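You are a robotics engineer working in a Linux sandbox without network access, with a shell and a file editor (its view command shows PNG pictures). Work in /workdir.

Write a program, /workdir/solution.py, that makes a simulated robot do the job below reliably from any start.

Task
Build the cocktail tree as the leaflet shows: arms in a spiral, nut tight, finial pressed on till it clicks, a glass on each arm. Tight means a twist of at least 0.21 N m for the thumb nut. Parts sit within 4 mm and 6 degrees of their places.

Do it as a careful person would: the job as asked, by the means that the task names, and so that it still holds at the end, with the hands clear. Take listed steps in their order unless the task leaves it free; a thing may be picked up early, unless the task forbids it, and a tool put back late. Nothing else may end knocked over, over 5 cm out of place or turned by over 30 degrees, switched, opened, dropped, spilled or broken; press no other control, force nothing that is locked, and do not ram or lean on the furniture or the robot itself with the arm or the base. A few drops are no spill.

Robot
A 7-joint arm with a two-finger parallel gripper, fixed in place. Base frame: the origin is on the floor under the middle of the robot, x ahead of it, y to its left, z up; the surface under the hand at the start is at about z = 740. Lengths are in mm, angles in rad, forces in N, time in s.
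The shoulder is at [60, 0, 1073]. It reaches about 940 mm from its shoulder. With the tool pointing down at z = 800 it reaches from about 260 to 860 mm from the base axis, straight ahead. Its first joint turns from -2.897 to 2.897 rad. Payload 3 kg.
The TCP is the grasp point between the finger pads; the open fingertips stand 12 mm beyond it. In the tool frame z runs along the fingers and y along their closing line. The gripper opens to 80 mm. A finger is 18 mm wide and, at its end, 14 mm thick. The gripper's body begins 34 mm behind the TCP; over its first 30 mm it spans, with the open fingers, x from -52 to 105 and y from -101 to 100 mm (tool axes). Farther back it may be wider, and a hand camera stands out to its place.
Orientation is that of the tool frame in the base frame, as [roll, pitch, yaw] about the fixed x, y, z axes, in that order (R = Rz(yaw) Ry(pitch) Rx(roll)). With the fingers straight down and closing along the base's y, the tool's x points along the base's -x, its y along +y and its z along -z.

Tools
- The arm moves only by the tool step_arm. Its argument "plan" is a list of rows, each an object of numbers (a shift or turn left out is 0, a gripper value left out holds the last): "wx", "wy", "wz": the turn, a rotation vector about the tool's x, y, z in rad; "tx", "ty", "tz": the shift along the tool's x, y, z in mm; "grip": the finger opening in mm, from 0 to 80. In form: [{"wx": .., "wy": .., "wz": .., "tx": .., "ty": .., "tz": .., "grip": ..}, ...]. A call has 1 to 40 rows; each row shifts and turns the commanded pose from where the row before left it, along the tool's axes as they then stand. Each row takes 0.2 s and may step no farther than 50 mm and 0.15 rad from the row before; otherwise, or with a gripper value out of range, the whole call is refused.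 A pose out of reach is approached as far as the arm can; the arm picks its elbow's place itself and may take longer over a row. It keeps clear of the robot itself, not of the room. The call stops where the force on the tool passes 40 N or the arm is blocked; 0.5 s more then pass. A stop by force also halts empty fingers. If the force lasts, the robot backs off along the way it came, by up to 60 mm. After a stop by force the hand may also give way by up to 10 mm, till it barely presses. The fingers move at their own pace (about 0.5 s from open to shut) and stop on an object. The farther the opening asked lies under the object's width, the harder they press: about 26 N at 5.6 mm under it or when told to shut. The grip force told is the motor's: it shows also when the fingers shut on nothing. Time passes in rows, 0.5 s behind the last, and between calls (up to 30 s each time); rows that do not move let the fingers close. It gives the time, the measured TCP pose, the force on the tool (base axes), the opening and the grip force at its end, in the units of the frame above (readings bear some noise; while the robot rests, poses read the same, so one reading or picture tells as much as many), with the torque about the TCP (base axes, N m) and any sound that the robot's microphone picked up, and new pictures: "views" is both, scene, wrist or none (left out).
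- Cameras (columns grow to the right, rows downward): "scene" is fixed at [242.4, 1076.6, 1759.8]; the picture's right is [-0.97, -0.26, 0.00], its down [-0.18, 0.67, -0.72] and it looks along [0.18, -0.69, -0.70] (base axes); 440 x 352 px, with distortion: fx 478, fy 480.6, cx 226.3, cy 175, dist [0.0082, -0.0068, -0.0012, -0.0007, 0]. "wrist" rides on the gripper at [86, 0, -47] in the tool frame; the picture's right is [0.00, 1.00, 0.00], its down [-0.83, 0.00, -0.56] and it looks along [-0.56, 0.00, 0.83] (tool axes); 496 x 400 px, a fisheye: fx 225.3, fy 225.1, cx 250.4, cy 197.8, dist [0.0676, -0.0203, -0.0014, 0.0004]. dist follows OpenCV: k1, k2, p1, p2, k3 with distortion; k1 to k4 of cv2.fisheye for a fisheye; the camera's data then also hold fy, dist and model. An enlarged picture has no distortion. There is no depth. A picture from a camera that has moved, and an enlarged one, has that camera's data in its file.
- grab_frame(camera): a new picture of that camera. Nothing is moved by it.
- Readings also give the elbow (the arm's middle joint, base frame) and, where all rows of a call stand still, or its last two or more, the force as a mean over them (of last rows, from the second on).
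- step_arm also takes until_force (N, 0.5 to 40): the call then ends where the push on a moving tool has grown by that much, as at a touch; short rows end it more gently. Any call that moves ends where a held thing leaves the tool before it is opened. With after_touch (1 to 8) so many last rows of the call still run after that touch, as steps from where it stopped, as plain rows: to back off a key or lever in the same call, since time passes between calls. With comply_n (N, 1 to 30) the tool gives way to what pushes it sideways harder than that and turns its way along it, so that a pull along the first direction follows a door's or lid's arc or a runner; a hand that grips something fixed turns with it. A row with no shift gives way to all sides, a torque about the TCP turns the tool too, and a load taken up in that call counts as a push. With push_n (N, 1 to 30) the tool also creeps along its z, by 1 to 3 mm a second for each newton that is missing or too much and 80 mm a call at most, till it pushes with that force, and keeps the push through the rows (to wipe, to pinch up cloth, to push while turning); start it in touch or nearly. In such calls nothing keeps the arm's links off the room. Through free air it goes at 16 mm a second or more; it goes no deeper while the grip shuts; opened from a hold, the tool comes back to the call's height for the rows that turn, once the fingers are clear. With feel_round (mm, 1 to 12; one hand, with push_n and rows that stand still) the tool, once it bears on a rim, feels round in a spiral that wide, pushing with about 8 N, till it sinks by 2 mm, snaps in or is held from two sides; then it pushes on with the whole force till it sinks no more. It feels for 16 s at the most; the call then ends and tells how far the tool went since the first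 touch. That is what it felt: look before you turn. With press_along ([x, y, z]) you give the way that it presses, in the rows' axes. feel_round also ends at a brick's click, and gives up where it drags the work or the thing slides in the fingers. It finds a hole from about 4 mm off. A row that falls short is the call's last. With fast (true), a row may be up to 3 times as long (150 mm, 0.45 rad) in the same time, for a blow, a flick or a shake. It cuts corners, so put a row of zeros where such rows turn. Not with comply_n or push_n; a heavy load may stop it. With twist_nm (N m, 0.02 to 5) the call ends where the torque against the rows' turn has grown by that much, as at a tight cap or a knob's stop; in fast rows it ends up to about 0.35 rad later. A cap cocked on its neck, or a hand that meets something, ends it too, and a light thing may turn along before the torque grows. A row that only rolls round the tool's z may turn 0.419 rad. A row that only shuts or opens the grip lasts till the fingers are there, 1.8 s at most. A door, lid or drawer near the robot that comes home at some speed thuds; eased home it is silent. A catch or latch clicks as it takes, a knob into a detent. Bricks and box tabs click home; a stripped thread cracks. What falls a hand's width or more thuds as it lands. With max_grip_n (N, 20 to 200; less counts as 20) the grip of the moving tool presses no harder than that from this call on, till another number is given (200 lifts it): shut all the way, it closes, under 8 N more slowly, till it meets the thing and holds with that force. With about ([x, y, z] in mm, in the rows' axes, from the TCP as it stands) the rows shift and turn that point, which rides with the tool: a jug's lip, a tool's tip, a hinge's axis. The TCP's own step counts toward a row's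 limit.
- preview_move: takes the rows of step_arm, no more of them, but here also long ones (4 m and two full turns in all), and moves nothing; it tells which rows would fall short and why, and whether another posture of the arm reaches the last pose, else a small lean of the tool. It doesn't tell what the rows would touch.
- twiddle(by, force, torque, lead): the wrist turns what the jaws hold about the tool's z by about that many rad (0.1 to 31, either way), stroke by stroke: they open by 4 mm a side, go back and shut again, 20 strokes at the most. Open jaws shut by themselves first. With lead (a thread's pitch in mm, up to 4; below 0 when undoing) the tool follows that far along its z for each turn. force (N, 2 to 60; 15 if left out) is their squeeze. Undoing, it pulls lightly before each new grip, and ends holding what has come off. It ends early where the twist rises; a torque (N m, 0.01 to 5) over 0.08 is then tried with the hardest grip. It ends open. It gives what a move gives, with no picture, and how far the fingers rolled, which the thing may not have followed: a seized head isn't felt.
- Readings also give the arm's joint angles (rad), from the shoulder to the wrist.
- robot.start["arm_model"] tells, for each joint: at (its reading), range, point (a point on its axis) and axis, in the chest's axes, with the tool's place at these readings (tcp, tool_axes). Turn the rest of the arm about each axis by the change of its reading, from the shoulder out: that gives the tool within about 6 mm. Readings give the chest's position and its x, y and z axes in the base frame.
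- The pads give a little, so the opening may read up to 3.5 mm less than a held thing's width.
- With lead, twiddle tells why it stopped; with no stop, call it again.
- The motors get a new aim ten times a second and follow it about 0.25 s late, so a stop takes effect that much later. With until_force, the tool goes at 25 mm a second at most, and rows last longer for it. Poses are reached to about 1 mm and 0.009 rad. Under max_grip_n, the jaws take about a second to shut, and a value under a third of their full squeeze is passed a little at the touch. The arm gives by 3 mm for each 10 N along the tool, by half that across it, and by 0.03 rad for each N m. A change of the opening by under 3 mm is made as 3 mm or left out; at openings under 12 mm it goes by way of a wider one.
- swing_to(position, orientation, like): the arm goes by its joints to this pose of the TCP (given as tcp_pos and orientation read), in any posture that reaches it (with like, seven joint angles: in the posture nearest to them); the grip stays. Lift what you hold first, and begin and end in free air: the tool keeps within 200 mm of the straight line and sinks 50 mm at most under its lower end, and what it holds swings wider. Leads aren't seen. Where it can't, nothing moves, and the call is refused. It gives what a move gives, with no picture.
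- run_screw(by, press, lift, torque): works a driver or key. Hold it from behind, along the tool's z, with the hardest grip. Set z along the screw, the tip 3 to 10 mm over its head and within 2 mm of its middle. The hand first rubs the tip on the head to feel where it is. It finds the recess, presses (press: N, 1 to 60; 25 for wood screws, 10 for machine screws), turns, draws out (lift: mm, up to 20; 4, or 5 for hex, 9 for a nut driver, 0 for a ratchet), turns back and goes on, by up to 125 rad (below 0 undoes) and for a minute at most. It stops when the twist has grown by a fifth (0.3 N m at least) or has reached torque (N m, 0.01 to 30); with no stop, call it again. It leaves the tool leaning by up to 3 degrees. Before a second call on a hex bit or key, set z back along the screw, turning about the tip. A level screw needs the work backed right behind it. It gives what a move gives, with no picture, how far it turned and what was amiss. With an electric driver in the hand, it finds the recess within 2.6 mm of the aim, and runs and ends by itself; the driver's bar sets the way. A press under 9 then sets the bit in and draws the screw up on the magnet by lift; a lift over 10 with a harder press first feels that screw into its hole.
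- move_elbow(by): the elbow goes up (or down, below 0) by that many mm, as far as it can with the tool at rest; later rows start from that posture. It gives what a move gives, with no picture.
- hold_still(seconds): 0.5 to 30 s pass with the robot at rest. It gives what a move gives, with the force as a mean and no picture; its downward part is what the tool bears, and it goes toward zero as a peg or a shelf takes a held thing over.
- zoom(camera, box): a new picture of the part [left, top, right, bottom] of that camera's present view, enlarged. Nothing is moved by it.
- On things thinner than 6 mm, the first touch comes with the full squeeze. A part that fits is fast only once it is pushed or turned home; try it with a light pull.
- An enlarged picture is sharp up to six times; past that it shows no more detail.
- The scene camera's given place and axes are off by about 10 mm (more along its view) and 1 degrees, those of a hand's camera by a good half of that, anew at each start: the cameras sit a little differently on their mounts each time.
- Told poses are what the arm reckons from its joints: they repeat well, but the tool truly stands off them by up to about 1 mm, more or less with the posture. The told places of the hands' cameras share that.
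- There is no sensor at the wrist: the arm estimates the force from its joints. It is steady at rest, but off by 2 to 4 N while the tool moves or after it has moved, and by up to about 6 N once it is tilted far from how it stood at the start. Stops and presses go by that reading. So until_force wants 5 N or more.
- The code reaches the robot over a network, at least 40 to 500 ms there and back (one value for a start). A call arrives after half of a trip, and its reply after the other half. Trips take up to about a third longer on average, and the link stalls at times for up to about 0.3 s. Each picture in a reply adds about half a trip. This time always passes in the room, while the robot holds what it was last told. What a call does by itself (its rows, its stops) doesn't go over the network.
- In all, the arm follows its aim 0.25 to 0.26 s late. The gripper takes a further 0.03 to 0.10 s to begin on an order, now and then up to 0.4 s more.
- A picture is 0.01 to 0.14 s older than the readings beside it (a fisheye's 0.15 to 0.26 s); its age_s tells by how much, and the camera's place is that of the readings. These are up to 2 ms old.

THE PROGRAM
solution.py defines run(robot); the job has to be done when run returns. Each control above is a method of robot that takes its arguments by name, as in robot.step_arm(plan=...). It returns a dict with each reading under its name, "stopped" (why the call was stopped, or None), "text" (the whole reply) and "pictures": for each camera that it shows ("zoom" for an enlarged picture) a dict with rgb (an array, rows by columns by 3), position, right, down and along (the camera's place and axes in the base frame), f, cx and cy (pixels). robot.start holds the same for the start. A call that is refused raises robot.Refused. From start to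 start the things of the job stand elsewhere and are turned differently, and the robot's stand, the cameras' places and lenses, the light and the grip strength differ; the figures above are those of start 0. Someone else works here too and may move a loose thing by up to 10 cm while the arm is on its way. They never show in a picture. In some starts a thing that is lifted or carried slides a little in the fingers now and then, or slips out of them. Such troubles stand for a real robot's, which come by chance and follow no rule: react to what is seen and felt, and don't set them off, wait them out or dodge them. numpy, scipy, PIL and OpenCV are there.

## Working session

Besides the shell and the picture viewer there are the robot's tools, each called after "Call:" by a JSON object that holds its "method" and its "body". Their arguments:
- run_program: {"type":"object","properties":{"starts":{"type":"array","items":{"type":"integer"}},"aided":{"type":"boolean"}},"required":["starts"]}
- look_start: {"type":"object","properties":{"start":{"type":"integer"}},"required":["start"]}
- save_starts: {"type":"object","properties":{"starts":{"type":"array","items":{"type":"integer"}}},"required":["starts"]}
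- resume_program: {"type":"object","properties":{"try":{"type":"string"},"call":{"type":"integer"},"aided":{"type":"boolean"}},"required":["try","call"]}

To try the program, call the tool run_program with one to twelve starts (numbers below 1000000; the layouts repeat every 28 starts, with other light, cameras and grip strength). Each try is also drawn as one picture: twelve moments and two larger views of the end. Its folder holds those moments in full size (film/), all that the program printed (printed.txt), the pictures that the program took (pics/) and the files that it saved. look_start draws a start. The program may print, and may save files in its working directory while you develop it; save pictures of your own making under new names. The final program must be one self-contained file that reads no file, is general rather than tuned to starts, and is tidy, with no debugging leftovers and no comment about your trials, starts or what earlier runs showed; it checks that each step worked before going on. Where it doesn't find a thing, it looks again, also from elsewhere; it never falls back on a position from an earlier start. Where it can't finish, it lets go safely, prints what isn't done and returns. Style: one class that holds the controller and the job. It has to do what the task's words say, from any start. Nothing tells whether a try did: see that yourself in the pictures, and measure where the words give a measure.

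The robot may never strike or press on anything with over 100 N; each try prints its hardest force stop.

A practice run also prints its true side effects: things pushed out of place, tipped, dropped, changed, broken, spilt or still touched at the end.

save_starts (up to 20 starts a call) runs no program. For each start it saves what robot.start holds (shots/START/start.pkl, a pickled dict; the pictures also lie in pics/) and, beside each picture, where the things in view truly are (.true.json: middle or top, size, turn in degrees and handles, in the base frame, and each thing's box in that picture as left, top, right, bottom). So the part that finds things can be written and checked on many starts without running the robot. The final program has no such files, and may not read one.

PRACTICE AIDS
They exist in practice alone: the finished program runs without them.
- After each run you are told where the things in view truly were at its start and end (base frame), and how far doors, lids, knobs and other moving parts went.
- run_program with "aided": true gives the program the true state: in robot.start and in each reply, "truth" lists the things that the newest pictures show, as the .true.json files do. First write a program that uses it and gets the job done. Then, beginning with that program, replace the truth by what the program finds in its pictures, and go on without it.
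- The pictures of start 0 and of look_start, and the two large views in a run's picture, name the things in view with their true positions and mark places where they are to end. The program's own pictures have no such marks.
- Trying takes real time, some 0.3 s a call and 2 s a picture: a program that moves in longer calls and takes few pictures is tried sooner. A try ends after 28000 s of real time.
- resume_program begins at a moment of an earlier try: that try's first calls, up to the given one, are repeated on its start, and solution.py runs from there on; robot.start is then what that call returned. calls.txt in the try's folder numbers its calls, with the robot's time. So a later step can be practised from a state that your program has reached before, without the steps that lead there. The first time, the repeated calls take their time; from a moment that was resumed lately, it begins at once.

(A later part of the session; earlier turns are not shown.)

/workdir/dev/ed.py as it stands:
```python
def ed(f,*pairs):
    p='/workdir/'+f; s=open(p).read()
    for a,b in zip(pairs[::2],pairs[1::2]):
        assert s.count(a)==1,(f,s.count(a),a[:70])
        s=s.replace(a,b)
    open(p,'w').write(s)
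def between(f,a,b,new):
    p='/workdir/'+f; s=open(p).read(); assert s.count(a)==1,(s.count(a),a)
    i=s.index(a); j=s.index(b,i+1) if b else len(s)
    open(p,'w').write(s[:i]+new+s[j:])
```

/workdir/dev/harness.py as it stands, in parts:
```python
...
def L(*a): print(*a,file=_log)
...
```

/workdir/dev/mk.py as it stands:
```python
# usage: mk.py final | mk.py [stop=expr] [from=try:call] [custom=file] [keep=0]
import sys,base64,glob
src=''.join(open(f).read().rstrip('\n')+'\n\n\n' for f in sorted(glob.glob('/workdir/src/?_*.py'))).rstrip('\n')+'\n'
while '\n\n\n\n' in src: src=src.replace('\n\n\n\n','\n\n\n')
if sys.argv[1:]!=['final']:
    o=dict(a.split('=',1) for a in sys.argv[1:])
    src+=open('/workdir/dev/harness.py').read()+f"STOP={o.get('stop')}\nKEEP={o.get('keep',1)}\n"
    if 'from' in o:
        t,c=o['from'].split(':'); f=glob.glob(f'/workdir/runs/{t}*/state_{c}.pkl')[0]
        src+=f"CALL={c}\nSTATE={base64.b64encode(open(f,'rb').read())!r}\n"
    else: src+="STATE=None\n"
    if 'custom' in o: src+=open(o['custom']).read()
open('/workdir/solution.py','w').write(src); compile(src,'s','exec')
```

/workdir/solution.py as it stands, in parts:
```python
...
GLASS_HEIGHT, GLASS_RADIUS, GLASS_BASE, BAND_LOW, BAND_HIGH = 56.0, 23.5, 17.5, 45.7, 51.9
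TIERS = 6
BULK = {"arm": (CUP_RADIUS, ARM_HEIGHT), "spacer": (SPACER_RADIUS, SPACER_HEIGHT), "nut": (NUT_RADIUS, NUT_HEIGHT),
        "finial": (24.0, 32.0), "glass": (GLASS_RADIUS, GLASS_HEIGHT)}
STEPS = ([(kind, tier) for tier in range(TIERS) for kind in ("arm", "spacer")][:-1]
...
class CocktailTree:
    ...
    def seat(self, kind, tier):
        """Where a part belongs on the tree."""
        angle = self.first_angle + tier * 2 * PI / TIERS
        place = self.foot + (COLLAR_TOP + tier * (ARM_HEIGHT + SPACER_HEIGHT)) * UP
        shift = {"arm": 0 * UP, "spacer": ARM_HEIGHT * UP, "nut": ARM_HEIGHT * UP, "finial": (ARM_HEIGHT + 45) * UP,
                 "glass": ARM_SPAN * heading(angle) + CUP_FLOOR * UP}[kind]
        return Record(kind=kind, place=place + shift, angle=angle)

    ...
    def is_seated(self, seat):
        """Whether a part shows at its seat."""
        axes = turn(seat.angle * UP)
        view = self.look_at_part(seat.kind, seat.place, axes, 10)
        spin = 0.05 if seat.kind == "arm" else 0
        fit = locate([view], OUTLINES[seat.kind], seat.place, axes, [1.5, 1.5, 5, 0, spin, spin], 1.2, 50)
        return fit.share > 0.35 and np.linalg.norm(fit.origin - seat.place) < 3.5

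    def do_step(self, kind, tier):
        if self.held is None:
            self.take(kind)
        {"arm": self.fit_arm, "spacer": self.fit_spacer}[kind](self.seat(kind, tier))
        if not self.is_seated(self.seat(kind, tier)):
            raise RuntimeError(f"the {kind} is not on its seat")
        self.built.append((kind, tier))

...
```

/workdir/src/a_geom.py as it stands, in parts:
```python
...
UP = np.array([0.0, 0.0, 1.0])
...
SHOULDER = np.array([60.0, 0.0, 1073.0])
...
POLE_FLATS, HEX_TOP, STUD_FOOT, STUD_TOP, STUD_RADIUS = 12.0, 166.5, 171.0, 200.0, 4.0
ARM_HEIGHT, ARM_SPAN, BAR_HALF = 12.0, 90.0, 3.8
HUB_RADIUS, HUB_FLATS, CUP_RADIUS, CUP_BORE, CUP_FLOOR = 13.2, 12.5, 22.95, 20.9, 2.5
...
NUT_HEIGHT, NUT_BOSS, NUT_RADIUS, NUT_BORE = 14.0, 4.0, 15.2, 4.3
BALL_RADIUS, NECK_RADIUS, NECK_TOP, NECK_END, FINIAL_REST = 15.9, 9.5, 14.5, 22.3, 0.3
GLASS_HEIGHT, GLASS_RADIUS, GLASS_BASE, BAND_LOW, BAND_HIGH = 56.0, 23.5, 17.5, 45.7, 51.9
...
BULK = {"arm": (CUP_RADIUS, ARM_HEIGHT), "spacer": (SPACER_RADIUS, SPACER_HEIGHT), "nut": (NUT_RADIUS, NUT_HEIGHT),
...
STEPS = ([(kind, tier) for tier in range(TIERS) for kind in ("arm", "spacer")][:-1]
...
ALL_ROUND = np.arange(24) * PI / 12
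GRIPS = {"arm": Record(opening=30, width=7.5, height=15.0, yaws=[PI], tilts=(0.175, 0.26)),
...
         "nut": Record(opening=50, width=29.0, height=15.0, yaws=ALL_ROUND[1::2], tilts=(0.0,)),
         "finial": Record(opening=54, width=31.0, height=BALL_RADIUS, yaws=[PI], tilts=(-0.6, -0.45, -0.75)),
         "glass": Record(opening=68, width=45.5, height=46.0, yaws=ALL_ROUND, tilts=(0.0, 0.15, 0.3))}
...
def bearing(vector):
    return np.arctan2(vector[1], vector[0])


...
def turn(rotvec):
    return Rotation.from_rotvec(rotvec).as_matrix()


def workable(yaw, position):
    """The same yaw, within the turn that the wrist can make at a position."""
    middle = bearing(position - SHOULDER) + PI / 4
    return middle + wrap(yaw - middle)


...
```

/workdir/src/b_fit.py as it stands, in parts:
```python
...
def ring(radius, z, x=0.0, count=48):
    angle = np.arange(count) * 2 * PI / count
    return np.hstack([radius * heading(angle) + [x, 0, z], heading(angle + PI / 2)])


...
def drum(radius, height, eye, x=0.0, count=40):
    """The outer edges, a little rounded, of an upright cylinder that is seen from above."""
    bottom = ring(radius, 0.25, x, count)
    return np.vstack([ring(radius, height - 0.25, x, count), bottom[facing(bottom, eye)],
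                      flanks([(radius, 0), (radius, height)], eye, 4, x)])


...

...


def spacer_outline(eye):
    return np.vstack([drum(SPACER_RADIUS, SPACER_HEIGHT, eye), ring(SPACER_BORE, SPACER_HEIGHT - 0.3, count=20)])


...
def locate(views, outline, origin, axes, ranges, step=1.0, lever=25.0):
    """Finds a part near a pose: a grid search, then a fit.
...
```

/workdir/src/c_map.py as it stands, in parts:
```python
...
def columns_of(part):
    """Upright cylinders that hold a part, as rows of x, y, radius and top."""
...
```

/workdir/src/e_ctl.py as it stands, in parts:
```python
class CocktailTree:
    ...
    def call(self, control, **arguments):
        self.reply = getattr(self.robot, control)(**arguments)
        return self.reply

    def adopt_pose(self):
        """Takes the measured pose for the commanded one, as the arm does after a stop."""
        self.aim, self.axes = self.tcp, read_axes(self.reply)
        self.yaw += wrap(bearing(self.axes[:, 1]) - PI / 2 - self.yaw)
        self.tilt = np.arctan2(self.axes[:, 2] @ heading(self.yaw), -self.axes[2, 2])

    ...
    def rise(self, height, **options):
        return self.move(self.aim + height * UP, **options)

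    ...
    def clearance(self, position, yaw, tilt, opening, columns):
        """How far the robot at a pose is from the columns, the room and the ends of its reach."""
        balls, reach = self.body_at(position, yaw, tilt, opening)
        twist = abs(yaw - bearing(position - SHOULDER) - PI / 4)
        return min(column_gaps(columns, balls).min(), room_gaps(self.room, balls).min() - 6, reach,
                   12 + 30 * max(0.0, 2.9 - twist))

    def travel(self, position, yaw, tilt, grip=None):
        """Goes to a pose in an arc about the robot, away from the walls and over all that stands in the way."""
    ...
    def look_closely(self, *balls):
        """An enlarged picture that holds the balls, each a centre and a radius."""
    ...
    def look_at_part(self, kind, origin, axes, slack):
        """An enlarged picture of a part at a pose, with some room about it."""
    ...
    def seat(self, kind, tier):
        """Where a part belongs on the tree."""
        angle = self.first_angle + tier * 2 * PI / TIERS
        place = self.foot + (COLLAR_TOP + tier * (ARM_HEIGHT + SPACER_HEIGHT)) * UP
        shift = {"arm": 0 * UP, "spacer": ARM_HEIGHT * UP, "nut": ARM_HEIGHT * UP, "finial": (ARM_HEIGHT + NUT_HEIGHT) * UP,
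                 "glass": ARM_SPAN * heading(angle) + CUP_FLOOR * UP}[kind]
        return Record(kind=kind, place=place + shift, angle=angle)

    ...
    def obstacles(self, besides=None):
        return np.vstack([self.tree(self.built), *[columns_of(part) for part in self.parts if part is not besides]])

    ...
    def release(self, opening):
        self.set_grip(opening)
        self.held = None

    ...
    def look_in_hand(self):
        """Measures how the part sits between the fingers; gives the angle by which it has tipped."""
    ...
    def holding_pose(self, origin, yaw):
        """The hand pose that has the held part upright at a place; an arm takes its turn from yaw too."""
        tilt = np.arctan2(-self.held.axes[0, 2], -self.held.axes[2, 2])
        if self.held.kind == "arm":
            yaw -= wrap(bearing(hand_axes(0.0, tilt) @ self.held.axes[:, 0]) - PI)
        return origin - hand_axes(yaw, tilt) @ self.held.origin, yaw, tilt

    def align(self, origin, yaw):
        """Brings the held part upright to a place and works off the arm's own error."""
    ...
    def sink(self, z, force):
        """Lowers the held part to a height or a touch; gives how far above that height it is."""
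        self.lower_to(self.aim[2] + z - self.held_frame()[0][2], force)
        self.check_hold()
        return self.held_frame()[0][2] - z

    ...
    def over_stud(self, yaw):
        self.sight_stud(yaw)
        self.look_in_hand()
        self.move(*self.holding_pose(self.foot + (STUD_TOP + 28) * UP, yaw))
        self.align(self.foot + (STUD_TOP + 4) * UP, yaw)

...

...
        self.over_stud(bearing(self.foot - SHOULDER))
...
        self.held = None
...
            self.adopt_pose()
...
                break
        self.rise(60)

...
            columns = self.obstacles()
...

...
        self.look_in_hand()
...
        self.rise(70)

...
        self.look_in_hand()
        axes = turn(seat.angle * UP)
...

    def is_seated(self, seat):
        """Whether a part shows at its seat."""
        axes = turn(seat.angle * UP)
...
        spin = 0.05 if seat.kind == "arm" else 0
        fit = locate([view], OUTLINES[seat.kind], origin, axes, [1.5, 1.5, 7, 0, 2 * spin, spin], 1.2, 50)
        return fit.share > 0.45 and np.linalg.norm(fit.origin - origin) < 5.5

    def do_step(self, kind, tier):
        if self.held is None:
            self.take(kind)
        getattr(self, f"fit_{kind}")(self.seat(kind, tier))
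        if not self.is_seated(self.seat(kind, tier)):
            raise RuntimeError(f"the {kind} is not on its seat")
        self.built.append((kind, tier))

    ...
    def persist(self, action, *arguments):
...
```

```bash
cd /workdir; python3 - <<'EOF'
exec(open('/workdir/dev/ed.py').read())
ed('src/e_ctl.py','''    def is_seated(self, seat):''','''    def fit_nut(self, seat):
        self.over_stud(bearing(self.foot - SHOULDER))
        if self.sink(seat.place[2] + 4, 7.0) > 8:
            raise RuntimeError("the nut caught on the stud")
        self.held = None
        for _ in range(6):
            reply = self.call("twiddle", by=18, force=15, torque=0.35, lead=THREAD_PITCH)
            self.adopt_pose()
            if reply["stopped"]:
                break
        self.rise(60)

    def roomiest_yaw(self, origin, opening):
        """The yaw at which the hand is clearest of the tree while it has its part at a place."""
        columns = np.vstack([columns_of(self.seat(*step)) for step in self.built if step[0] in ("arm", "glass")])
        if self.held.kind == "glass":
            columns = self.obstacles()
        return max(workable(ALL_ROUND, origin), key=lambda yaw: min(
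            self.clearance(*self.holding_pose(origin, yaw), opening, columns), 25) - abs(yaw - self.yaw))

    def fit_finial(self, seat):
        home = seat.place + NECK_END * UP
        above = self.foot + (STUD_TOP + NECK_END) * UP
        yaw = self.roomiest_yaw(home, GRIPS["finial"].opening)
        self.travel(*self.holding_pose(above + 22 * UP, yaw))
        self.look_in_hand()
        self.align(above + 4 * UP, yaw)
        self.look_closely((above - NECK_END * UP, 22))
        self.sink(home[2] - 2, 8.0)
        self.look_closely((above - NECK_END * UP, 22))
        self.sink(home[2] - 8, 28.0)
        self.look_closely((above - NECK_END * UP, 22))
        self.release(GRIPS["finial"].opening)
        self.rise(70)

    def fit_glass(self, seat):
        yaw = self.roomiest_yaw(seat.place, 62)
        self.travel(*self.holding_pose(seat.place + 62 * UP, yaw))
        self.look_in_hand()
        axes = turn(seat.angle * UP)
        view = self.look_closely((seat.place, CUP_RADIUS + 12))
        fit = locate([view], cup_outline, seat.place - CUP_FLOOR * UP, axes, [6, 6, 1.5, 0.01, 0.03, 0], 1.2)
        if fit.share < 0.4:
            raise RuntimeError("the arm's cup is not where it should be")
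        floor = fit.origin + CUP_FLOOR * UP
        self.align(floor + 14 * UP, yaw)
        if self.sink(floor[2] - 0.5, 6.0) > 5:
            raise RuntimeError("the glass caught on the cup's rim")
        self.release(62)
        self.rise(70)

    def is_seated(self, seat):''',
'''{"arm": self.fit_arm, "spacer": self.fit_spacer}[kind]''','''getattr(self, f"fit_{kind}")''',
'''        view = self.look_at_part(seat.kind, seat.place, axes, 10)
''','''        origin = seat.place + (seat.kind == "finial") * NECK_END * UP
        view = self.look_at_part(seat.kind, origin, axes, 10)
''','OUTLINES[seat.kind], seat.place, axes','OUTLINES[seat.kind], origin, axes','norm(fit.origin - seat.place)','norm(fit.origin - origin)',
'(ARM_HEIGHT + 45) * UP','(ARM_HEIGHT + NUT_HEIGHT) * UP')
ed('src/a_geom.py','"finial": (24.0, 32.0)','"finial": (24.0, 40.0)','TIERS = 6','TIERS, THREAD_PITCH = 6, 1.25')
ed('src/b_fit.py','def spacer_outline','''def cup_outline(eye):
    return np.vstack([drum(CUP_RADIUS, ARM_HEIGHT, eye), ring(CUP_BORE, ARM_HEIGHT - 0.25)])


def spacer_outline''')
EOF
cat > dev/c1.py <<'EOF'
def custom(j):
    j.held=None
    seat=j.seat('nut',5)
    for i in range(3):
        r=j.call('twiddle',by=17,force=15,torque=0.35,lead=1.25); j.adopt_pose()
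        j.is_seated(seat)
        if r['stopped'] or r['fingers rolled']<15: break
    L({k:v for k,v in r.items() if k not in ('text','pictures')})
    j.persist(j.rise,60)
    j.is_seated(seat); j.is_seated(j.seat('arm',5))
    j.built.append(('nut',5))
    j.persist(j.take,'finial')
    j.persist(j.check_hold)
    j.fit_finial(j.seat('finial',5)); j.is_seated(j.seat('finial',5)); j.built.append(('finial',5))
    for k in range(2): j.persist(j.do_step,'glass',k)
    j.persist(j.check_hold)
EOF
python3 dev/mk.py from=017:325 custom=dev/c1.py
```

```text
(no output)
```

Call:
{"method": "resume_program", "body": {"try": "017_start0", "call": 325}}

```text
start 0: the program crashed; ended at 1300 s after 307 calls; force stops 0; side effects: none; picture: runs/018_start0/film.png
truly, at the start (base frame, mm): tree arm middle [506.0, 488.0, 746.0], turned -107.0 degrees; banded shooter glass middle [408.0, -235.0, 768.0], turned 66.0 degrees; tree spacer middle [352.0, -143.0, 747.0], turned -42.0 degrees; tree arm middle [495.0, 315.0, 746.0], turned -116.0 degrees; banded shooter glass middle [647.0, -388.0, 768.0], turned -94.0 degrees; tree spacer middle [307.0, -76.0, 747.0], turned 42.0 degrees; tree arm middle [384.0, 93.0, 746.0], turned -125.0 degrees; banded shooter glass middle [384.0, -351.0, 768.0], turned 40.0 degrees; tree spacer middle [331.0, -35.0, 747.0], turned 144.0 degrees; tree arm middle [654.0, 409.0, 746.0], turned -37.0 degrees; banded shooter glass middle [539.0, -375.0, 768.0], turned 145.0 degrees; tree spacer middle [516.0, -447.0, 747.0], turned 134.0 degrees; tree arm middle [746.0, 257.0, 746.0], turned 17.0 degrees; banded shooter glass middle [643.0, -538.0, 768.0], turned -81.0 degrees; tree spacer middle [573.0, -313.0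, 747.0], turned 126.0 degrees; tree arm middle [655.0, 105.0, 746.0], turned 52.0 degrees
truly, at the end (base frame, mm): banded shooter glass middle [408.0, -235.0, 768.0], turned 66.0 degrees; banded shooter glass middle [647.0, -388.0, 768.0], turned -94.0 degrees; tree arm middle [460.0, -38.0, 776.0], turned -164.0 degrees; banded shooter glass middle [384.0, -351.0, 768.0], turned 40.0 degrees; banded shooter glass middle [539.0, -375.0, 768.0], turned 145.0 degrees; banded shooter glass middle [643.0, -538.0, 768.0], turned -81.0 degrees; tree arm middle [472.0, 11.0, 906.0], turned 135.0 degrees; banded shooter glass middle [222.0, -368.0, 768.0], turned -107.0 degrees; peach finial middle [577.0, 211.0, 754.0], turned -10.0 degrees; cocktail tree foot middle [508.0, -24.0, 840.0], turned -105.0 degrees; leaflet middle [797.0, -102.0, 873.0], turned -105.0 degrees
382 Trying again: the finial cannot be brought to a handy place.
432 Trying again: the finial cannot be brought to a handy place.
482 Trying again: the finial cannot be brought to a handy place.
532 Trying again: the finial cannot be brought to a handy place.
582 Trying again: the finial cannot be brought to a handy place.
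Traceback (most recent call last):
  File "solution.py", line 1438, in run
    custom(_J)
    ~~~~~~^^^^
  File "solution.py", line 1458, in custom
    j.persist(j.take,'finial')
    ~~~~~~~~~^^^^^^^^^^^^^^^^^
  File "solution.py", line 1421, in _p
    r=_persist(self,action,*a)
  File "solution.py", line 1346, in persist
    return action(*arguments)
  File "solution.py", line 1170, in take
    raise RuntimeError(f"the {kind} cannot be brought to a handy place")
RuntimeError: the finial cannot be brought to a handy place
```

```bash
cd /workdir; cut -c1-330 runs/018*/log.txt | sed 's/  */ /g; s/; the commanded pose now[^[]*//' | head -90
```

```text
326 t754 _run_code<_run_module_as_main p[507.8, -25.0, 926.3] F[-0.1, 0.8, -1.8] Mz-0.16 g42.6 e-0 q[-0. -0. -0.] ['fingers rolled: 17.0', 'strokes: 7']
 fit 327 nut is_seated share 0.79 at [508.38 -24.93 912.85] d[-0.38 -0.39 0.85] w[ 0. -0. 0.]
328 t780 _run_code<_run_module_as_main p[507.6, -25.1, 925.3] F[0.8, 1.9, -2.2] Mz-0.17 g43.1 e-0 q[-0. -0. -0.2] the twist at the wrist rose to the torque asked for ['fingers rolled: 3.7', 'strokes: 4']
 fit 329 nut is_seated share 0.79 at [508.1 -24.83 912.14] d[-0.11 -0.26 0.14] w[ 0. -0. 0.]
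{'stopped': 'the twist at the wrist rose to the torque asked for', 'time_s': 780.4, 'tcp_pos': [507.6, -25.1, 925.3], 'orientation': [-3.128, -0.014, -2.95], 'ft_force': [0.8, 1.9, -2.2], 'mean force': [0.87, 1.93, -2.14], 'moment': [-0.29, -0.13, -0.17], 'finger_gap': 43.1, 'grip_force': 0.0, 'joint angles': [-0.03, -0.049, -0.
== 329 rise (60,) 47:14
330 t783 rise<_p p[506.9, -25.2, 985.6] F[-1.3, 1.6, -2.5] Mz-0.11 g43.1 e-1 q[-0. -0. -0.2] 
 fit 331 nut is_seated share 0.83 at [508.11 -24.83 911.25] d[-0.11 -0.27 -0.75] w[ 0. -0. 0.]
 fit 332 arm is_seated share 0.74 at [506.89 -25.39 901.07] d[0.35 0.99 1.07] w[ 0. 0.2 -0.4]
== 332 take ('finial',) 47:16
333 t788 travel<reach_for<take p[541.3, -249.5, 915.8] F[-0.2, 2.2, -0.5] Mz0.04 g54.3 e15 q[-0.2 0.1 -1.3] 
335 t791 travel<reach_for<take p[541.2, -250.1, 821.4] F[0.2, 1.8, -1.8] Mz-0.09 g54.3 e25 q[-0.2 0.2 -1.4] 
 fit 336 ball locate_part share 0.98 at [ 543.4 -248.78 756.04] d[1.81 0.82 0.14] w[-0. 0. 0.]
 fit 336 finial <genexpr> share 0.98 at [ 543.38 -248.81 756.11] d[ 0.06 -0.03 0.05] w[ 7.7 -1.5 -0. ]
337 t795 travel<reach_for<take p[543.3, -249.7, 822.3] F[0.2, 0.4, 0.6] Mz-0.13 g54.3 e80 q[-0.4 -0. -0.5] 
 fit 338 ball locate_part share 0.96 at [ 544.13 -248.82 756.08] d[ 0.75 -0.01 0.18] w[-0. 0. 0.]
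 fit 338 finial <genexpr> share 0.97 at [ 544.12 -248.81 756.15] d[0.07 0.01 0.04] w[ 7.6 -1.2 -0. ]
339 t797 descend<grab<take p[544.5, -249.3, 802.4] F[0.0, 2.5, 0.0] Mz0.05 g54.3 e82 q[-0.4 -0. -0.5] 
340 t800 lower_to<descend<grab p[543.8, -248.9, 761.0] F[-1.1, 2.6, 1.3] Mz0.02 g54.3 e85 q[-0.4 0. -0.5] 
341 t801 descend<grab<take p[544.1, -248.8, 756.8] F[-0.3, 1.4, 1.7] Mz0.05 g54.3 e86 q[-0.4 0. -0.5] 
342 t802 set_grip<grab<take p[544.0, -248.8, 756.8] F[-0.2, 1.5, 1.8] Mz0.05 g30.5 e86 q[-0.4 0. -0.5] 
343 t808 travel<put_down<take p[573.5, 208.3, 795.6] F[0.1, 2.9, 0.0] Mz0.34 g30.2 e18 q[-0.1 0.1 -0.1] 
344 t810 lower_to<put_down<take p[573.8, 207.7, 756.9] F[-1.3, 2.2, 2.7] Mz0.1 g30.2 e18 q[-0.1 0.1 -0.1] 
345 t812 set_grip<release<put_down p[573.9, 207.7, 755.8] F[-1.2, 2.0, 0.4] Mz0.0 g54.3 e18 q[-0.1 0.1 -0.1] 
346 t813 rise<put_down<take p[573.3, 207.0, 825.8] F[-1.8, 2.3, -2.0] Mz0.03 g54.3 e17 q[-0.1 0.1 -0. ] 
347 t815 travel<reach_for<take p[573.6, 208.3, 914.5] F[-0.7, 1.7, -1.0] Mz0.1 g54.3 e9 q[-0.1 0. -0. ] 
349 t818 travel<reach_for<take p[577.3, 206.9, 820.2] F[-0.5, 3.2, -2.2] Mz-0.02 g54.3 e19 q[-0.1 0.1 0. ] 
 fit 350 ball locate_part share 0.97 at [573.75 207.76 755.92] d[-3.48 0.48 0.02] w[ 0. -0. 0.]
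 fit 350 finial <genexpr> share 0.97 at [573.75 207.77 755.95] d[0.02 0.01 0. ] w[15. -1.1 -0. ]
 fit 350 finial <genexpr> share 0.97 at [573.77 207.77 755.95] d[ 0.03 -0. -0.01] w[-13.9 -1.2 0. ]
351 t821 descend<grab<take p[573.7, 207.4, 800.7] F[-0.2, 1.3, -2.9] Mz-0.08 g54.3 e19 q[-0.1 0.1 0. ] 
352 t823 lower_to<descend<grab p[573.2, 207.5, 758.7] F[-0.1, 2.7, -1.3] Mz0.01 g54.3 e20 q[-0.1 0.1 0. ] 
353 t825 descend<grab<take p[574.1, 207.9, 756.1] F[-1.0, 2.4, -0.7] Mz0.07 g54.3 e19 q[-0.1 0.1 0. ] 
354 t826 set_grip<grab<take p[574.0, 207.9, 756.2] F[-1.4, 2.2, -0.6] Mz0.02 g30.5 e19 q[-0.1 0.1 0. ] 
355 t828 travel<put_down<take p[574.1, 207.8, 795.2] F[-0.2, 1.3, -0.8] Mz0.03 g30.5 e16 q[-0.1 0.1 -0.1] 
356 t831 lower_to<put_down<take p[573.4, 207.7, 756.4] F[-0.6, 0.0, 0.6] Mz-0.09 g30.5 e16 q[-0.1 0.1 -0.1] stopped in row 8: the force on the tool changed by as much as was asked
357 t833 set_grip<release<put_down p[573.5, 207.7, 756.4] F[-0.5, 0.1, 0.0] Mz-0.08 g54.3 e16 q[-0.1 0.1 -0.1] 
358 t834 rise<put_down<take p[573.8, 207.4, 826.2] F[1.0, 1.1, -2.5] Mz-0.02 g54.3 e12 q[-0.1 0.1 -0.1] 
359 t836 travel<reach_for<take p[574.8, 207.4, 915.0] F[-0.4, 1.7, -2.3] Mz-0.17 g54.3 e8 q[-0.1 0. -0. ] 
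361 t839 travel<reach_for<take p[576.9, 208.3, 821.0] F[0.9, 0.9, -1.8] Mz-0.13 g54.3 e12 q[-0.1 0.1 0.1] 
 fit 362 ball locate_part share 0.97 at [573.1 207.81 755.9 ] d[-2.97 -0.61 -0. ] w[-0. -0. 0.]
 fit 362 finial <genexpr> share 0.96 at [573.11 207.82 755.91] d[ 0.02 0.01 -0.01] w[21.2 -0.5 -0. ]
 fit 362 finial <genexpr> share 0.98 at [573.11 207.81 755.91] d[ 0.01 -0.01 -0. ] w[-7.6 -1.5 0. ]
363 t841 descend<grab<take p[573.9, 207.4, 800.3] F[0.0, 1.4, -2.5] Mz-0.16 g54.3 e9 q[-0.1 0.1 -0.1] 
364 t844 lower_to<descend<grab p[573.6, 207.7, 759.2] F[-0.1, 3.3, -1.8] Mz-0.12 g54.3 e9 q[-0. 0.1 -0.1] 
365 t845 descend<grab<take p[572.8, 207.4, 755.8] F[-1.5, 2.5, -1.8] Mz-0.2 g54.3 e10 q[-0. 0.1 -0.1] 
366 t848 set_grip<grab<take p[572.8, 207.5, 756.0] F[-1.3, 2.6, -1.8] Mz-0.19 g30.5 e9 q[-0. 0.1 -0.1] 
367 t849 travel<put_down<take p[575.1, 208.3, 795.4] F[-0.7, 1.8, -0.7] Mz-0.21 g30.5 e13 q[-0.1 0.1 -0.1] 
368 t852 lower_to<put_down<take p[575.0, 208.3, 755.9] F[-0.1, 0.6, 0.6] Mz-0.1 g30.5 e12 q[-0.1 0.1 -0.1] 
369 t854 set_grip<release<put_down p[575.1, 208.5, 754.8] F[0.4, 0.6, -1.2] Mz-0.03 g54.3 e12 q[-0.1 0.1 -0.1] 
370 t855 rise<put_down<take p[574.8, 208.3, 824.9] F[1.8, 0.9, -2.3] Mz0.06 g54.3 e11 q[-0.1 0.1 -0.1] 
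371 t857 travel<reach_for<take p[574.9, 207.5, 914.2] F[0.9, 1.2, -1.3] Mz-0.11 g54.3 e6 q[-0.1 0. -0. ] 
373 t860 travel<reach_for<take p[580.7, 209.5, 820.9] F[0.7, 1.3, -1.3] Mz-0.01 g54.3 e12 q[-0.1 0.1 0.1] 
 fit 374 ball locate_part share 0.97 at [575.12 208.97 755.87] d[-4.09 -0.68 -0.03] w[0. 0. 0.]
 fit 374 finial <genexpr> share 0.96 at [575.15 209. 755.86] d[ 0. 0.02 -0.03] w[21.2 -0.5 -0. ]
 fit 374 finial <genexpr> share 0.97 at [575.14 208.98 755.87] d[ 0.01 -0.01 -0.02] w[-7.6 -1.4 0. ]
375 t862 descend<grab<take p[575.6, 209.0, 800.1] F[0.9, 1.2, -1.8] Mz0.13 g54.3 e9 q[-0.1 0.1 -0. ] 
376 t865 lower_to<descend<grab p[575.7, 209.0, 758.7] F[-0.1, 1.9, -1.2] Mz-0.05 g54.3 e9 q[-0. 0.1 -0. ] 
377 t866 descend<grab<take p[575.8, 208.9, 755.9] F[0.2, 1.4, -1.4] Mz0.03 g54.3 e8 q[-0. 0.1 -0. ] 
378 t868 set_grip<grab<take p[575.7, 208.9, 756.0] F[0.1, 1.3, -1.1] Mz0.05 g30.5 e8 q[-0. 0.1 -0. ] 
379 t870 travel<put_down<take p[575.1, 207.7, 795.4] F[1.1, 0.6, -1.2] Mz-0.05 g30.5 e8 q[-0. 0.1 -0. ] 
380 t873 lower_to<put_down<take p[574.9, 207.7, 755.7] F[-0.4, 0.7, -0.3] Mz0.05 g30.5 e12 q[-0.1 0.1 -0.1] stopped in row 8: the force on the tool changed by as much as was asked
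381 t874 set_grip<release<put_down p[574.9, 207.7, 755.7] F[-0.2, 0.8, -0.7] Mz0.05 g54.3 e12 q[-0.1 0.1 -0.1] 
382 t876 rise<put_down<take p[574.8, 208.1, 826.1] F[-0.2, 1.7, -0.8] Mz-0.04 g54.3 e11 q[-0.1 0.1 -0. ] 
>> 382 Trying again: the finial cannot be brought to a handy place.
383 t878 rise<recover<_p p[574.6, 207.7, 920.1] F[2.6, 2.4, -1.2] Mz-0.14 g54.3 e6 q[-0.1 0. -0. ] 
385 t880 travel<reach_for<take p[578.3, 209.1, 915.0] F[1.5, 2.0, -2.4] Mz-0.13 g54.3 e8 q[-0.1 0. 0.1] 
387 t884 travel<reach_for<take p[578.8, 209.2, 821.5] F[1.7, 1.7, 0.3] Mz-0.06 g54.3 e11 q[-0.1 0.1 0.1] 
 fit 388 ball locate_part share 0.97 at [574.26 208.4 755.89] d[-3.92 -0.52 -0.01] w[-0. 0. -0.]
 fit 388 finial <genexpr> share 0.96 at [574.26 208.4 755.91] d[ 0.01 -0. 0. ] w[21.1 -0.5 -0. ]
 fit 388 finial <genexpr> share 0.98 at [574.27 208.39 755.9 ] d[ 0.01 -0.01 -0. ] w[-7.7 -1.4 0. ]
389 t886 descend<grab<take p[575.0, 209.2, 800.7] F[0.5, 1.8, -0.8] Mz-0.15 g54.3 e7 q[-0. 0.1 -0. ] 
390 t889 lower_to<descend<grab p[574.8, 209.0, 758.8] F[1.9, 0.7, -0.2] Mz-0.17 g54.3 e8 q[-0. 0.1 -0. ] 
391 t890 descend<grab<take p[573.8, 208.5, 757.0] F[1.2, 0.6, -0.8] Mz-0.08 g54.3 e7 q[-0. 0.1 -0. ] 
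392 t892 set_grip<grab<take p[573.8, 208.5, 756.9] F[1.3, 0.6, -0.7] Mz-0.09 g30.5 e7 q[-0. 0.1 -0. ] 
393 t894 travel<put_down<take p[574.8, 209.1, 796.0] F[1.8, 2.3, -0.4] Mz-0.08 g30.5 e6 q[-0. 0. -0.] 
394 t896 lower_to<put_down<take p[575.0, 208.8, 756.6] F[-0.1, 1.2, 2.8] Mz-0.15 g30.5 e10 q[-0.1 0.1 -0.1] 
395 t898 set_grip<release<put_down p[574.5, 208.8, 755.1] F[0.3, 1.7, -1.1] Mz-0.15 g54.3 e11 q[-0.1 0.1 -0.1] 
396 t899 rise<put_down<take p[574.1, 208.5, 825.5] F[-0.3, 2.5, -1.8] Mz0.05 g54.3 e9 q[-0.1 0.1 -0. ] 
397 t901 travel<reach_for<take p[574.9, 208.3, 914.2] F[0.7, 1.6, -1.7] Mz-0.11 g54.3 e6 q[-0.1 0. -0. ] 
399 t904 travel<reach_for<take p[579.3, 211.6, 820.4] F[1.9, 1.5, -0.3] Mz-0.1 g54.3 e10 q[-0.1 0.1 0.1] 
 fit 400 ball locate_part share 0.97 at [575.09 209.48 755.95] d[-4.02 -0.96 0.05] w[-0. 0. -0.]
 fit 400 finial <genexpr> share 0.96 at [575.08 209.48 755.98] d[0.02 0. 0.02] w[20.6 -0.7 -0. ]
 fit 400 finial <genexpr> share 0.97 at [575.09 209.48 755.98] d[ 0.03 -0. 0.01] w[-8.2 -1.5 0. ]
401 t906 descend<grab<take p[575.5, 210.4, 800.1] F[0.0, 1.5, -1.8] Mz0.05 g54.3 e7 q[-0. 0. -0.] 
402 t909 lower_to<descend<grab p[575.4, 210.3, 759.0] F[1.2, 0.4, -1.4] Mz-0.19 g54.3 e7 q[-0. 0.1 -0. ] 
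403 t910 descend<grab<take p[575.5, 209.2, 755.6] F[0.2, 1.1, -2.1] Mz-0.19 g54.3 e7 q[-0. 0.1 -0. ] 
404 t912 set_grip<grab<take p[575.4, 209.2, 755.5] F[0.0, 0.9, -2.0] Mz-0.2 g30.5 e7 q[-0. 0.1 -0. ] 
405 t914 travel<put_down<take p[574.5, 209.1, 795.9] F[1.1, 1.0, -1.6] Mz-0.03 g30.2 e6 q[-0. 0. -0.] 
406 t916 lower_to<put_down<take p[574.7, 209.5, 756.3] F[0.4, 1.3, 0.7] Mz-0.03 g30.2 e9 q[-0. 0.1 -0. ] 
```

```bash
cd /workdir; ls; ls runs | tail -8; wc -l src/*.py dev/*.py; cat src/a_geom.py
```

```text
dev
mont.py
pics
runs
shots
solution.py
src
start0
t.py
v
011_start0
012_start0
013_start0
014_start0
015_start0
016_start0
017_start0
018_start0
  166 src/a_geom.py
  291 src/b_fit.py
  175 src/c_map.py
   96 src/d_room.py
  636 src/e_ctl.py
   62 dev/base.py
   16 dev/c1.py
   20 dev/collect.py
   10 dev/ed.py
   57 dev/exp.py
   76 dev/harness.py
   26 dev/meas.py
   13 dev/mk.py
   18 dev/mt.py
    6 dev/off.py
   12 dev/rs.py
   84 dev/tl.py
 1764 total
"""Builds the cocktail tree with the hand camera as the only eye.

Lengths are in mm and angles in rad, in the base frame. A hand pose is a TCP
position, a yaw (the way the hand camera faces) and a tilt (above 0 the
fingers lean that way, below 0 they lean towards the camera).
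"""
from types import SimpleNamespace as Record

import cv2
import numpy as np
from scipy import ndimage
from scipy.optimize import least_squares
from scipy.spatial.transform import Rotation

PI = np.pi
UP = np.array([0.0, 0.0, 1.0])
LEVEL = np.eye(3)
SHOULDER = np.array([60.0, 0.0, 1073.0])
UPPER_ARM, FOREARM, WRIST_BACK, WRIST_ASIDE = 326.6, 392.8, 210.0, 88.0
TABLE = 740.0
LEAFLET_TOP, LEAFLET_LEAN = 275.0, 0.42
CAMERA_PLACE = np.array([85.8, 0.0, -47.05])
CAMERA_AXES = np.array([[0, 1, 0], [-0.82705, 0, -0.56213], [-0.56213, 0, 0.82705]]).T

# The kit. Heights on the tree are given above the table.
FOOT_RADIUS, FOOT_EDGE, COLLAR_TOP = 65.0, 12.0, 30.0
POLE_FLATS, HEX_TOP, STUD_FOOT, STUD_TOP, STUD_RADIUS = 12.0, 166.5, 171.0, 200.0, 4.0
ARM_HEIGHT, ARM_SPAN, BAR_HALF = 12.0, 90.0, 3.8
HUB_RADIUS, HUB_FLATS, CUP_RADIUS, CUP_BORE, CUP_FLOOR = 13.2, 12.5, 22.95, 20.9, 2.5
SPACER_HEIGHT, SPACER_RADIUS, SPACER_BORE = 14.0, 11.9, 7.5
NUT_HEIGHT, NUT_BOSS, NUT_RADIUS, NUT_BORE = 14.0, 4.0, 15.2, 4.3
BALL_RADIUS, NECK_RADIUS, NECK_TOP, NECK_END, FINIAL_REST = 15.9, 9.5, 14.5, 22.3, 0.3
GLASS_HEIGHT, GLASS_RADIUS, GLASS_BASE, BAND_LOW, BAND_HIGH = 56.0, 23.5, 17.5, 45.7, 51.9
TIERS, THREAD_PITCH = 6, 1.25
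BULK = {"arm": (CUP_RADIUS, ARM_HEIGHT), "spacer": (SPACER_RADIUS, SPACER_HEIGHT), "nut": (NUT_RADIUS, NUT_HEIGHT),
        "finial": (24.0, 40.0), "glass": (GLASS_RADIUS, GLASS_HEIGHT)}
STEPS = ([(kind, tier) for tier in range(TIERS) for kind in ("arm", "spacer")][:-1]
         + [("nut", TIERS - 1), ("finial", TIERS - 1)] + [("glass", tier) for tier in range(TIERS)])

# How parts are held: the jaws' opening, the part's width, the TCP's height above the
# table, the yaws from the part's own direction and the tilts that let it go on the tree.
ALL_ROUND = np.arange(24) * PI / 12
GRIPS = {"arm": Record(opening=30, width=7.5, height=15.0, yaws=[PI], tilts=(0.175, 0.26)),
         "spacer": Record(opening=45, width=23.0, height=13.5, yaws=ALL_ROUND, tilts=(0.0, 0.15, -0.15, 0.3, -0.3, -0.45)),
         "nut": Record(opening=50, width=29.0, height=15.0, yaws=ALL_ROUND[1::2], tilts=(0.0,)),
         "finial": Record(opening=54, width=31.0, height=BALL_RADIUS, yaws=[PI], tilts=(-0.6, -0.45, -0.75)),
         "glass": Record(opening=68, width=45.5, height=46.0, yaws=ALL_ROUND, tilts=(0.0, 0.15, 0.3))}
SPARE_TILTS = (0.0, 0.15, -0.15, 0.3, -0.3, -0.5, -0.65, -0.8)
ARM_GRIP = 56.0
FOLDED, STRETCHED, LEAST_CLEARANCE = 287.0, 706.0, 6.0

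# Seeing: the least score of a spotted part, the least share of a found outline, and the
# places (along, across, facing) about the foot from which the table is looked over.
LEAST_SCORE, LEAST_SHARE, WOOD_WARMTH = 0.35, 0.5, 0.29
LOOKOUTS = ((-40, 130, 1.57), (-40, -130, -1.57), (60, 400, 1.57), (60, -400, -1.57), (230, 330, 0.6),
            (200, -330, -0.6), (-150, 330, 0.0), (-150, -330, 0.0), (-130, 0, 0.0), (100, 0, 3.0))


# ---------------------------------------------------------------- geometry

def heading(angle):
    """The level unit vector at an angle, or an array of them."""
    return np.stack([np.cos(angle), np.sin(angle), np.zeros_like(angle, float)], axis=-1)


def bearing(vector):
    return np.arctan2(vector[1], vector[0])


def unit(vector):
    return vector / np.linalg.norm(vector)


def wrap(angle, period=2 * PI):
    return (angle + period / 2) % period - period / 2


def at_height(point, z):
    return np.array([point[0], point[1], z], float)


def apart(a, b):
    """The level distance between points."""
    return np.linalg.norm(np.asarray(a)[..., :2] - np.asarray(b)[..., :2], axis=-1)


def turn(rotvec):
    return Rotation.from_rotvec(rotvec).as_matrix()


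def workable(yaw, position):
    """The same yaw, within the turn that the wrist can make at a position."""
    middle = bearing(position - SHOULDER) + PI / 4
    return middle + wrap(yaw - middle)


def hand_axes(yaw, tilt):
    return turn(yaw * UP) @ turn([0, -tilt, 0]) @ np.diag([-1.0, 1.0, -1.0])


def read_axes(reply):
    return Rotation.from_euler("xyz", reply["orientation"]).as_matrix()


# ------------------------------------------------------------------ camera

def picture_axes(picture):
    return Rotation.from_matrix(np.column_stack([picture[k] for k in ("right", "down", "along")])).as_matrix()


def fisheye_radius(angle, k):
    square = angle * angle
    return angle * (1 + square * (k[0] + square * (k[1] + square * (k[2] + square * k[3]))))


def project(view, points):
    """The pixels at which base-frame points show."""
    local = (points - view.eye) @ view.axes
    if view.dist is None:
        scale = 1 / np.maximum(local[..., 2], 1e-3)
    else:
        off = np.maximum(np.hypot(local[..., 0], local[..., 1]), 1e-9)
        scale = fisheye_radius(np.minimum(np.arctan2(off, local[..., 2]), 1.5), view.dist) / off
    return local[..., :2] * scale[..., None] * view.focus + view.centre


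def sample(image, pixels):
    """Image values at an array of pixels; NaN outside of the picture."""
    flat = pixels.reshape(-1, 2).astype(np.float32)
    count = len(flat)
    flat = np.concatenate([flat, np.zeros((-count % 1024, 2), np.float32)]).reshape(-1, 1024, 2)
    values = cv2.remap(image, flat, None, cv2.INTER_LINEAR, borderMode=cv2.BORDER_CONSTANT, borderValue=[np.nan] * 4)
    return values.reshape(-1, *image.shape[2:])[:count].reshape(pixels.shape[:-1] + image.shape[2:])


def behind_hand(view, points, slack=3.0):
    """Which points the fingers or the hand's body hide from the camera."""
    eye = (view.eye - view.tcp) @ view.tool
    ray = (points - view.eye) @ view.tool
    ray = np.where(np.abs(ray) < 1e-6, 1e-6, ray)
    half = view.gap / 2
    boxes = [([-22, -101, -100], [22, 101, -34])]
    for side in (-1, 1):
        for inner, outer, back, tip in ((0, 14, -8, 12), (10, 27, -34, -8)):
            across = sorted((side * (half + inner), side * (half + outer)))
            boxes.append(([-9, across[0], back], [9, across[1], tip]))
    hidden = np.zeros(points.shape[:-1], bool)
    for low, high in boxes:
        a, b = (np.array(low) - slack - eye) / ray, (np.array(high) + slack - eye) / ray
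        enter, leave = np.minimum(a, b).max(-1), np.maximum(a, b).min(-1)
        hidden |= (enter < leave) & (enter > 0) & (enter < 1)
    return hidden


def tints(rgb):
    """Redness and blueness against green, and brightness, all logarithmic."""
    level = np.log(rgb + 6.0)
    return np.stack([level[..., 0] - level[..., 1], level[..., 2] - level[..., 1], level[..., 1]], axis=-1)


def table_tint(rgb):
    tint = tints(cv2.blur(rgb.astype(np.float32), (5, 5))).reshape(-1, 3)
    greenness = -np.maximum(tint[:, 0], tint[:, 1])
    return np.median(tint[greenness > 0.6 * np.percentile(greenness, 97)], axis=0)
```

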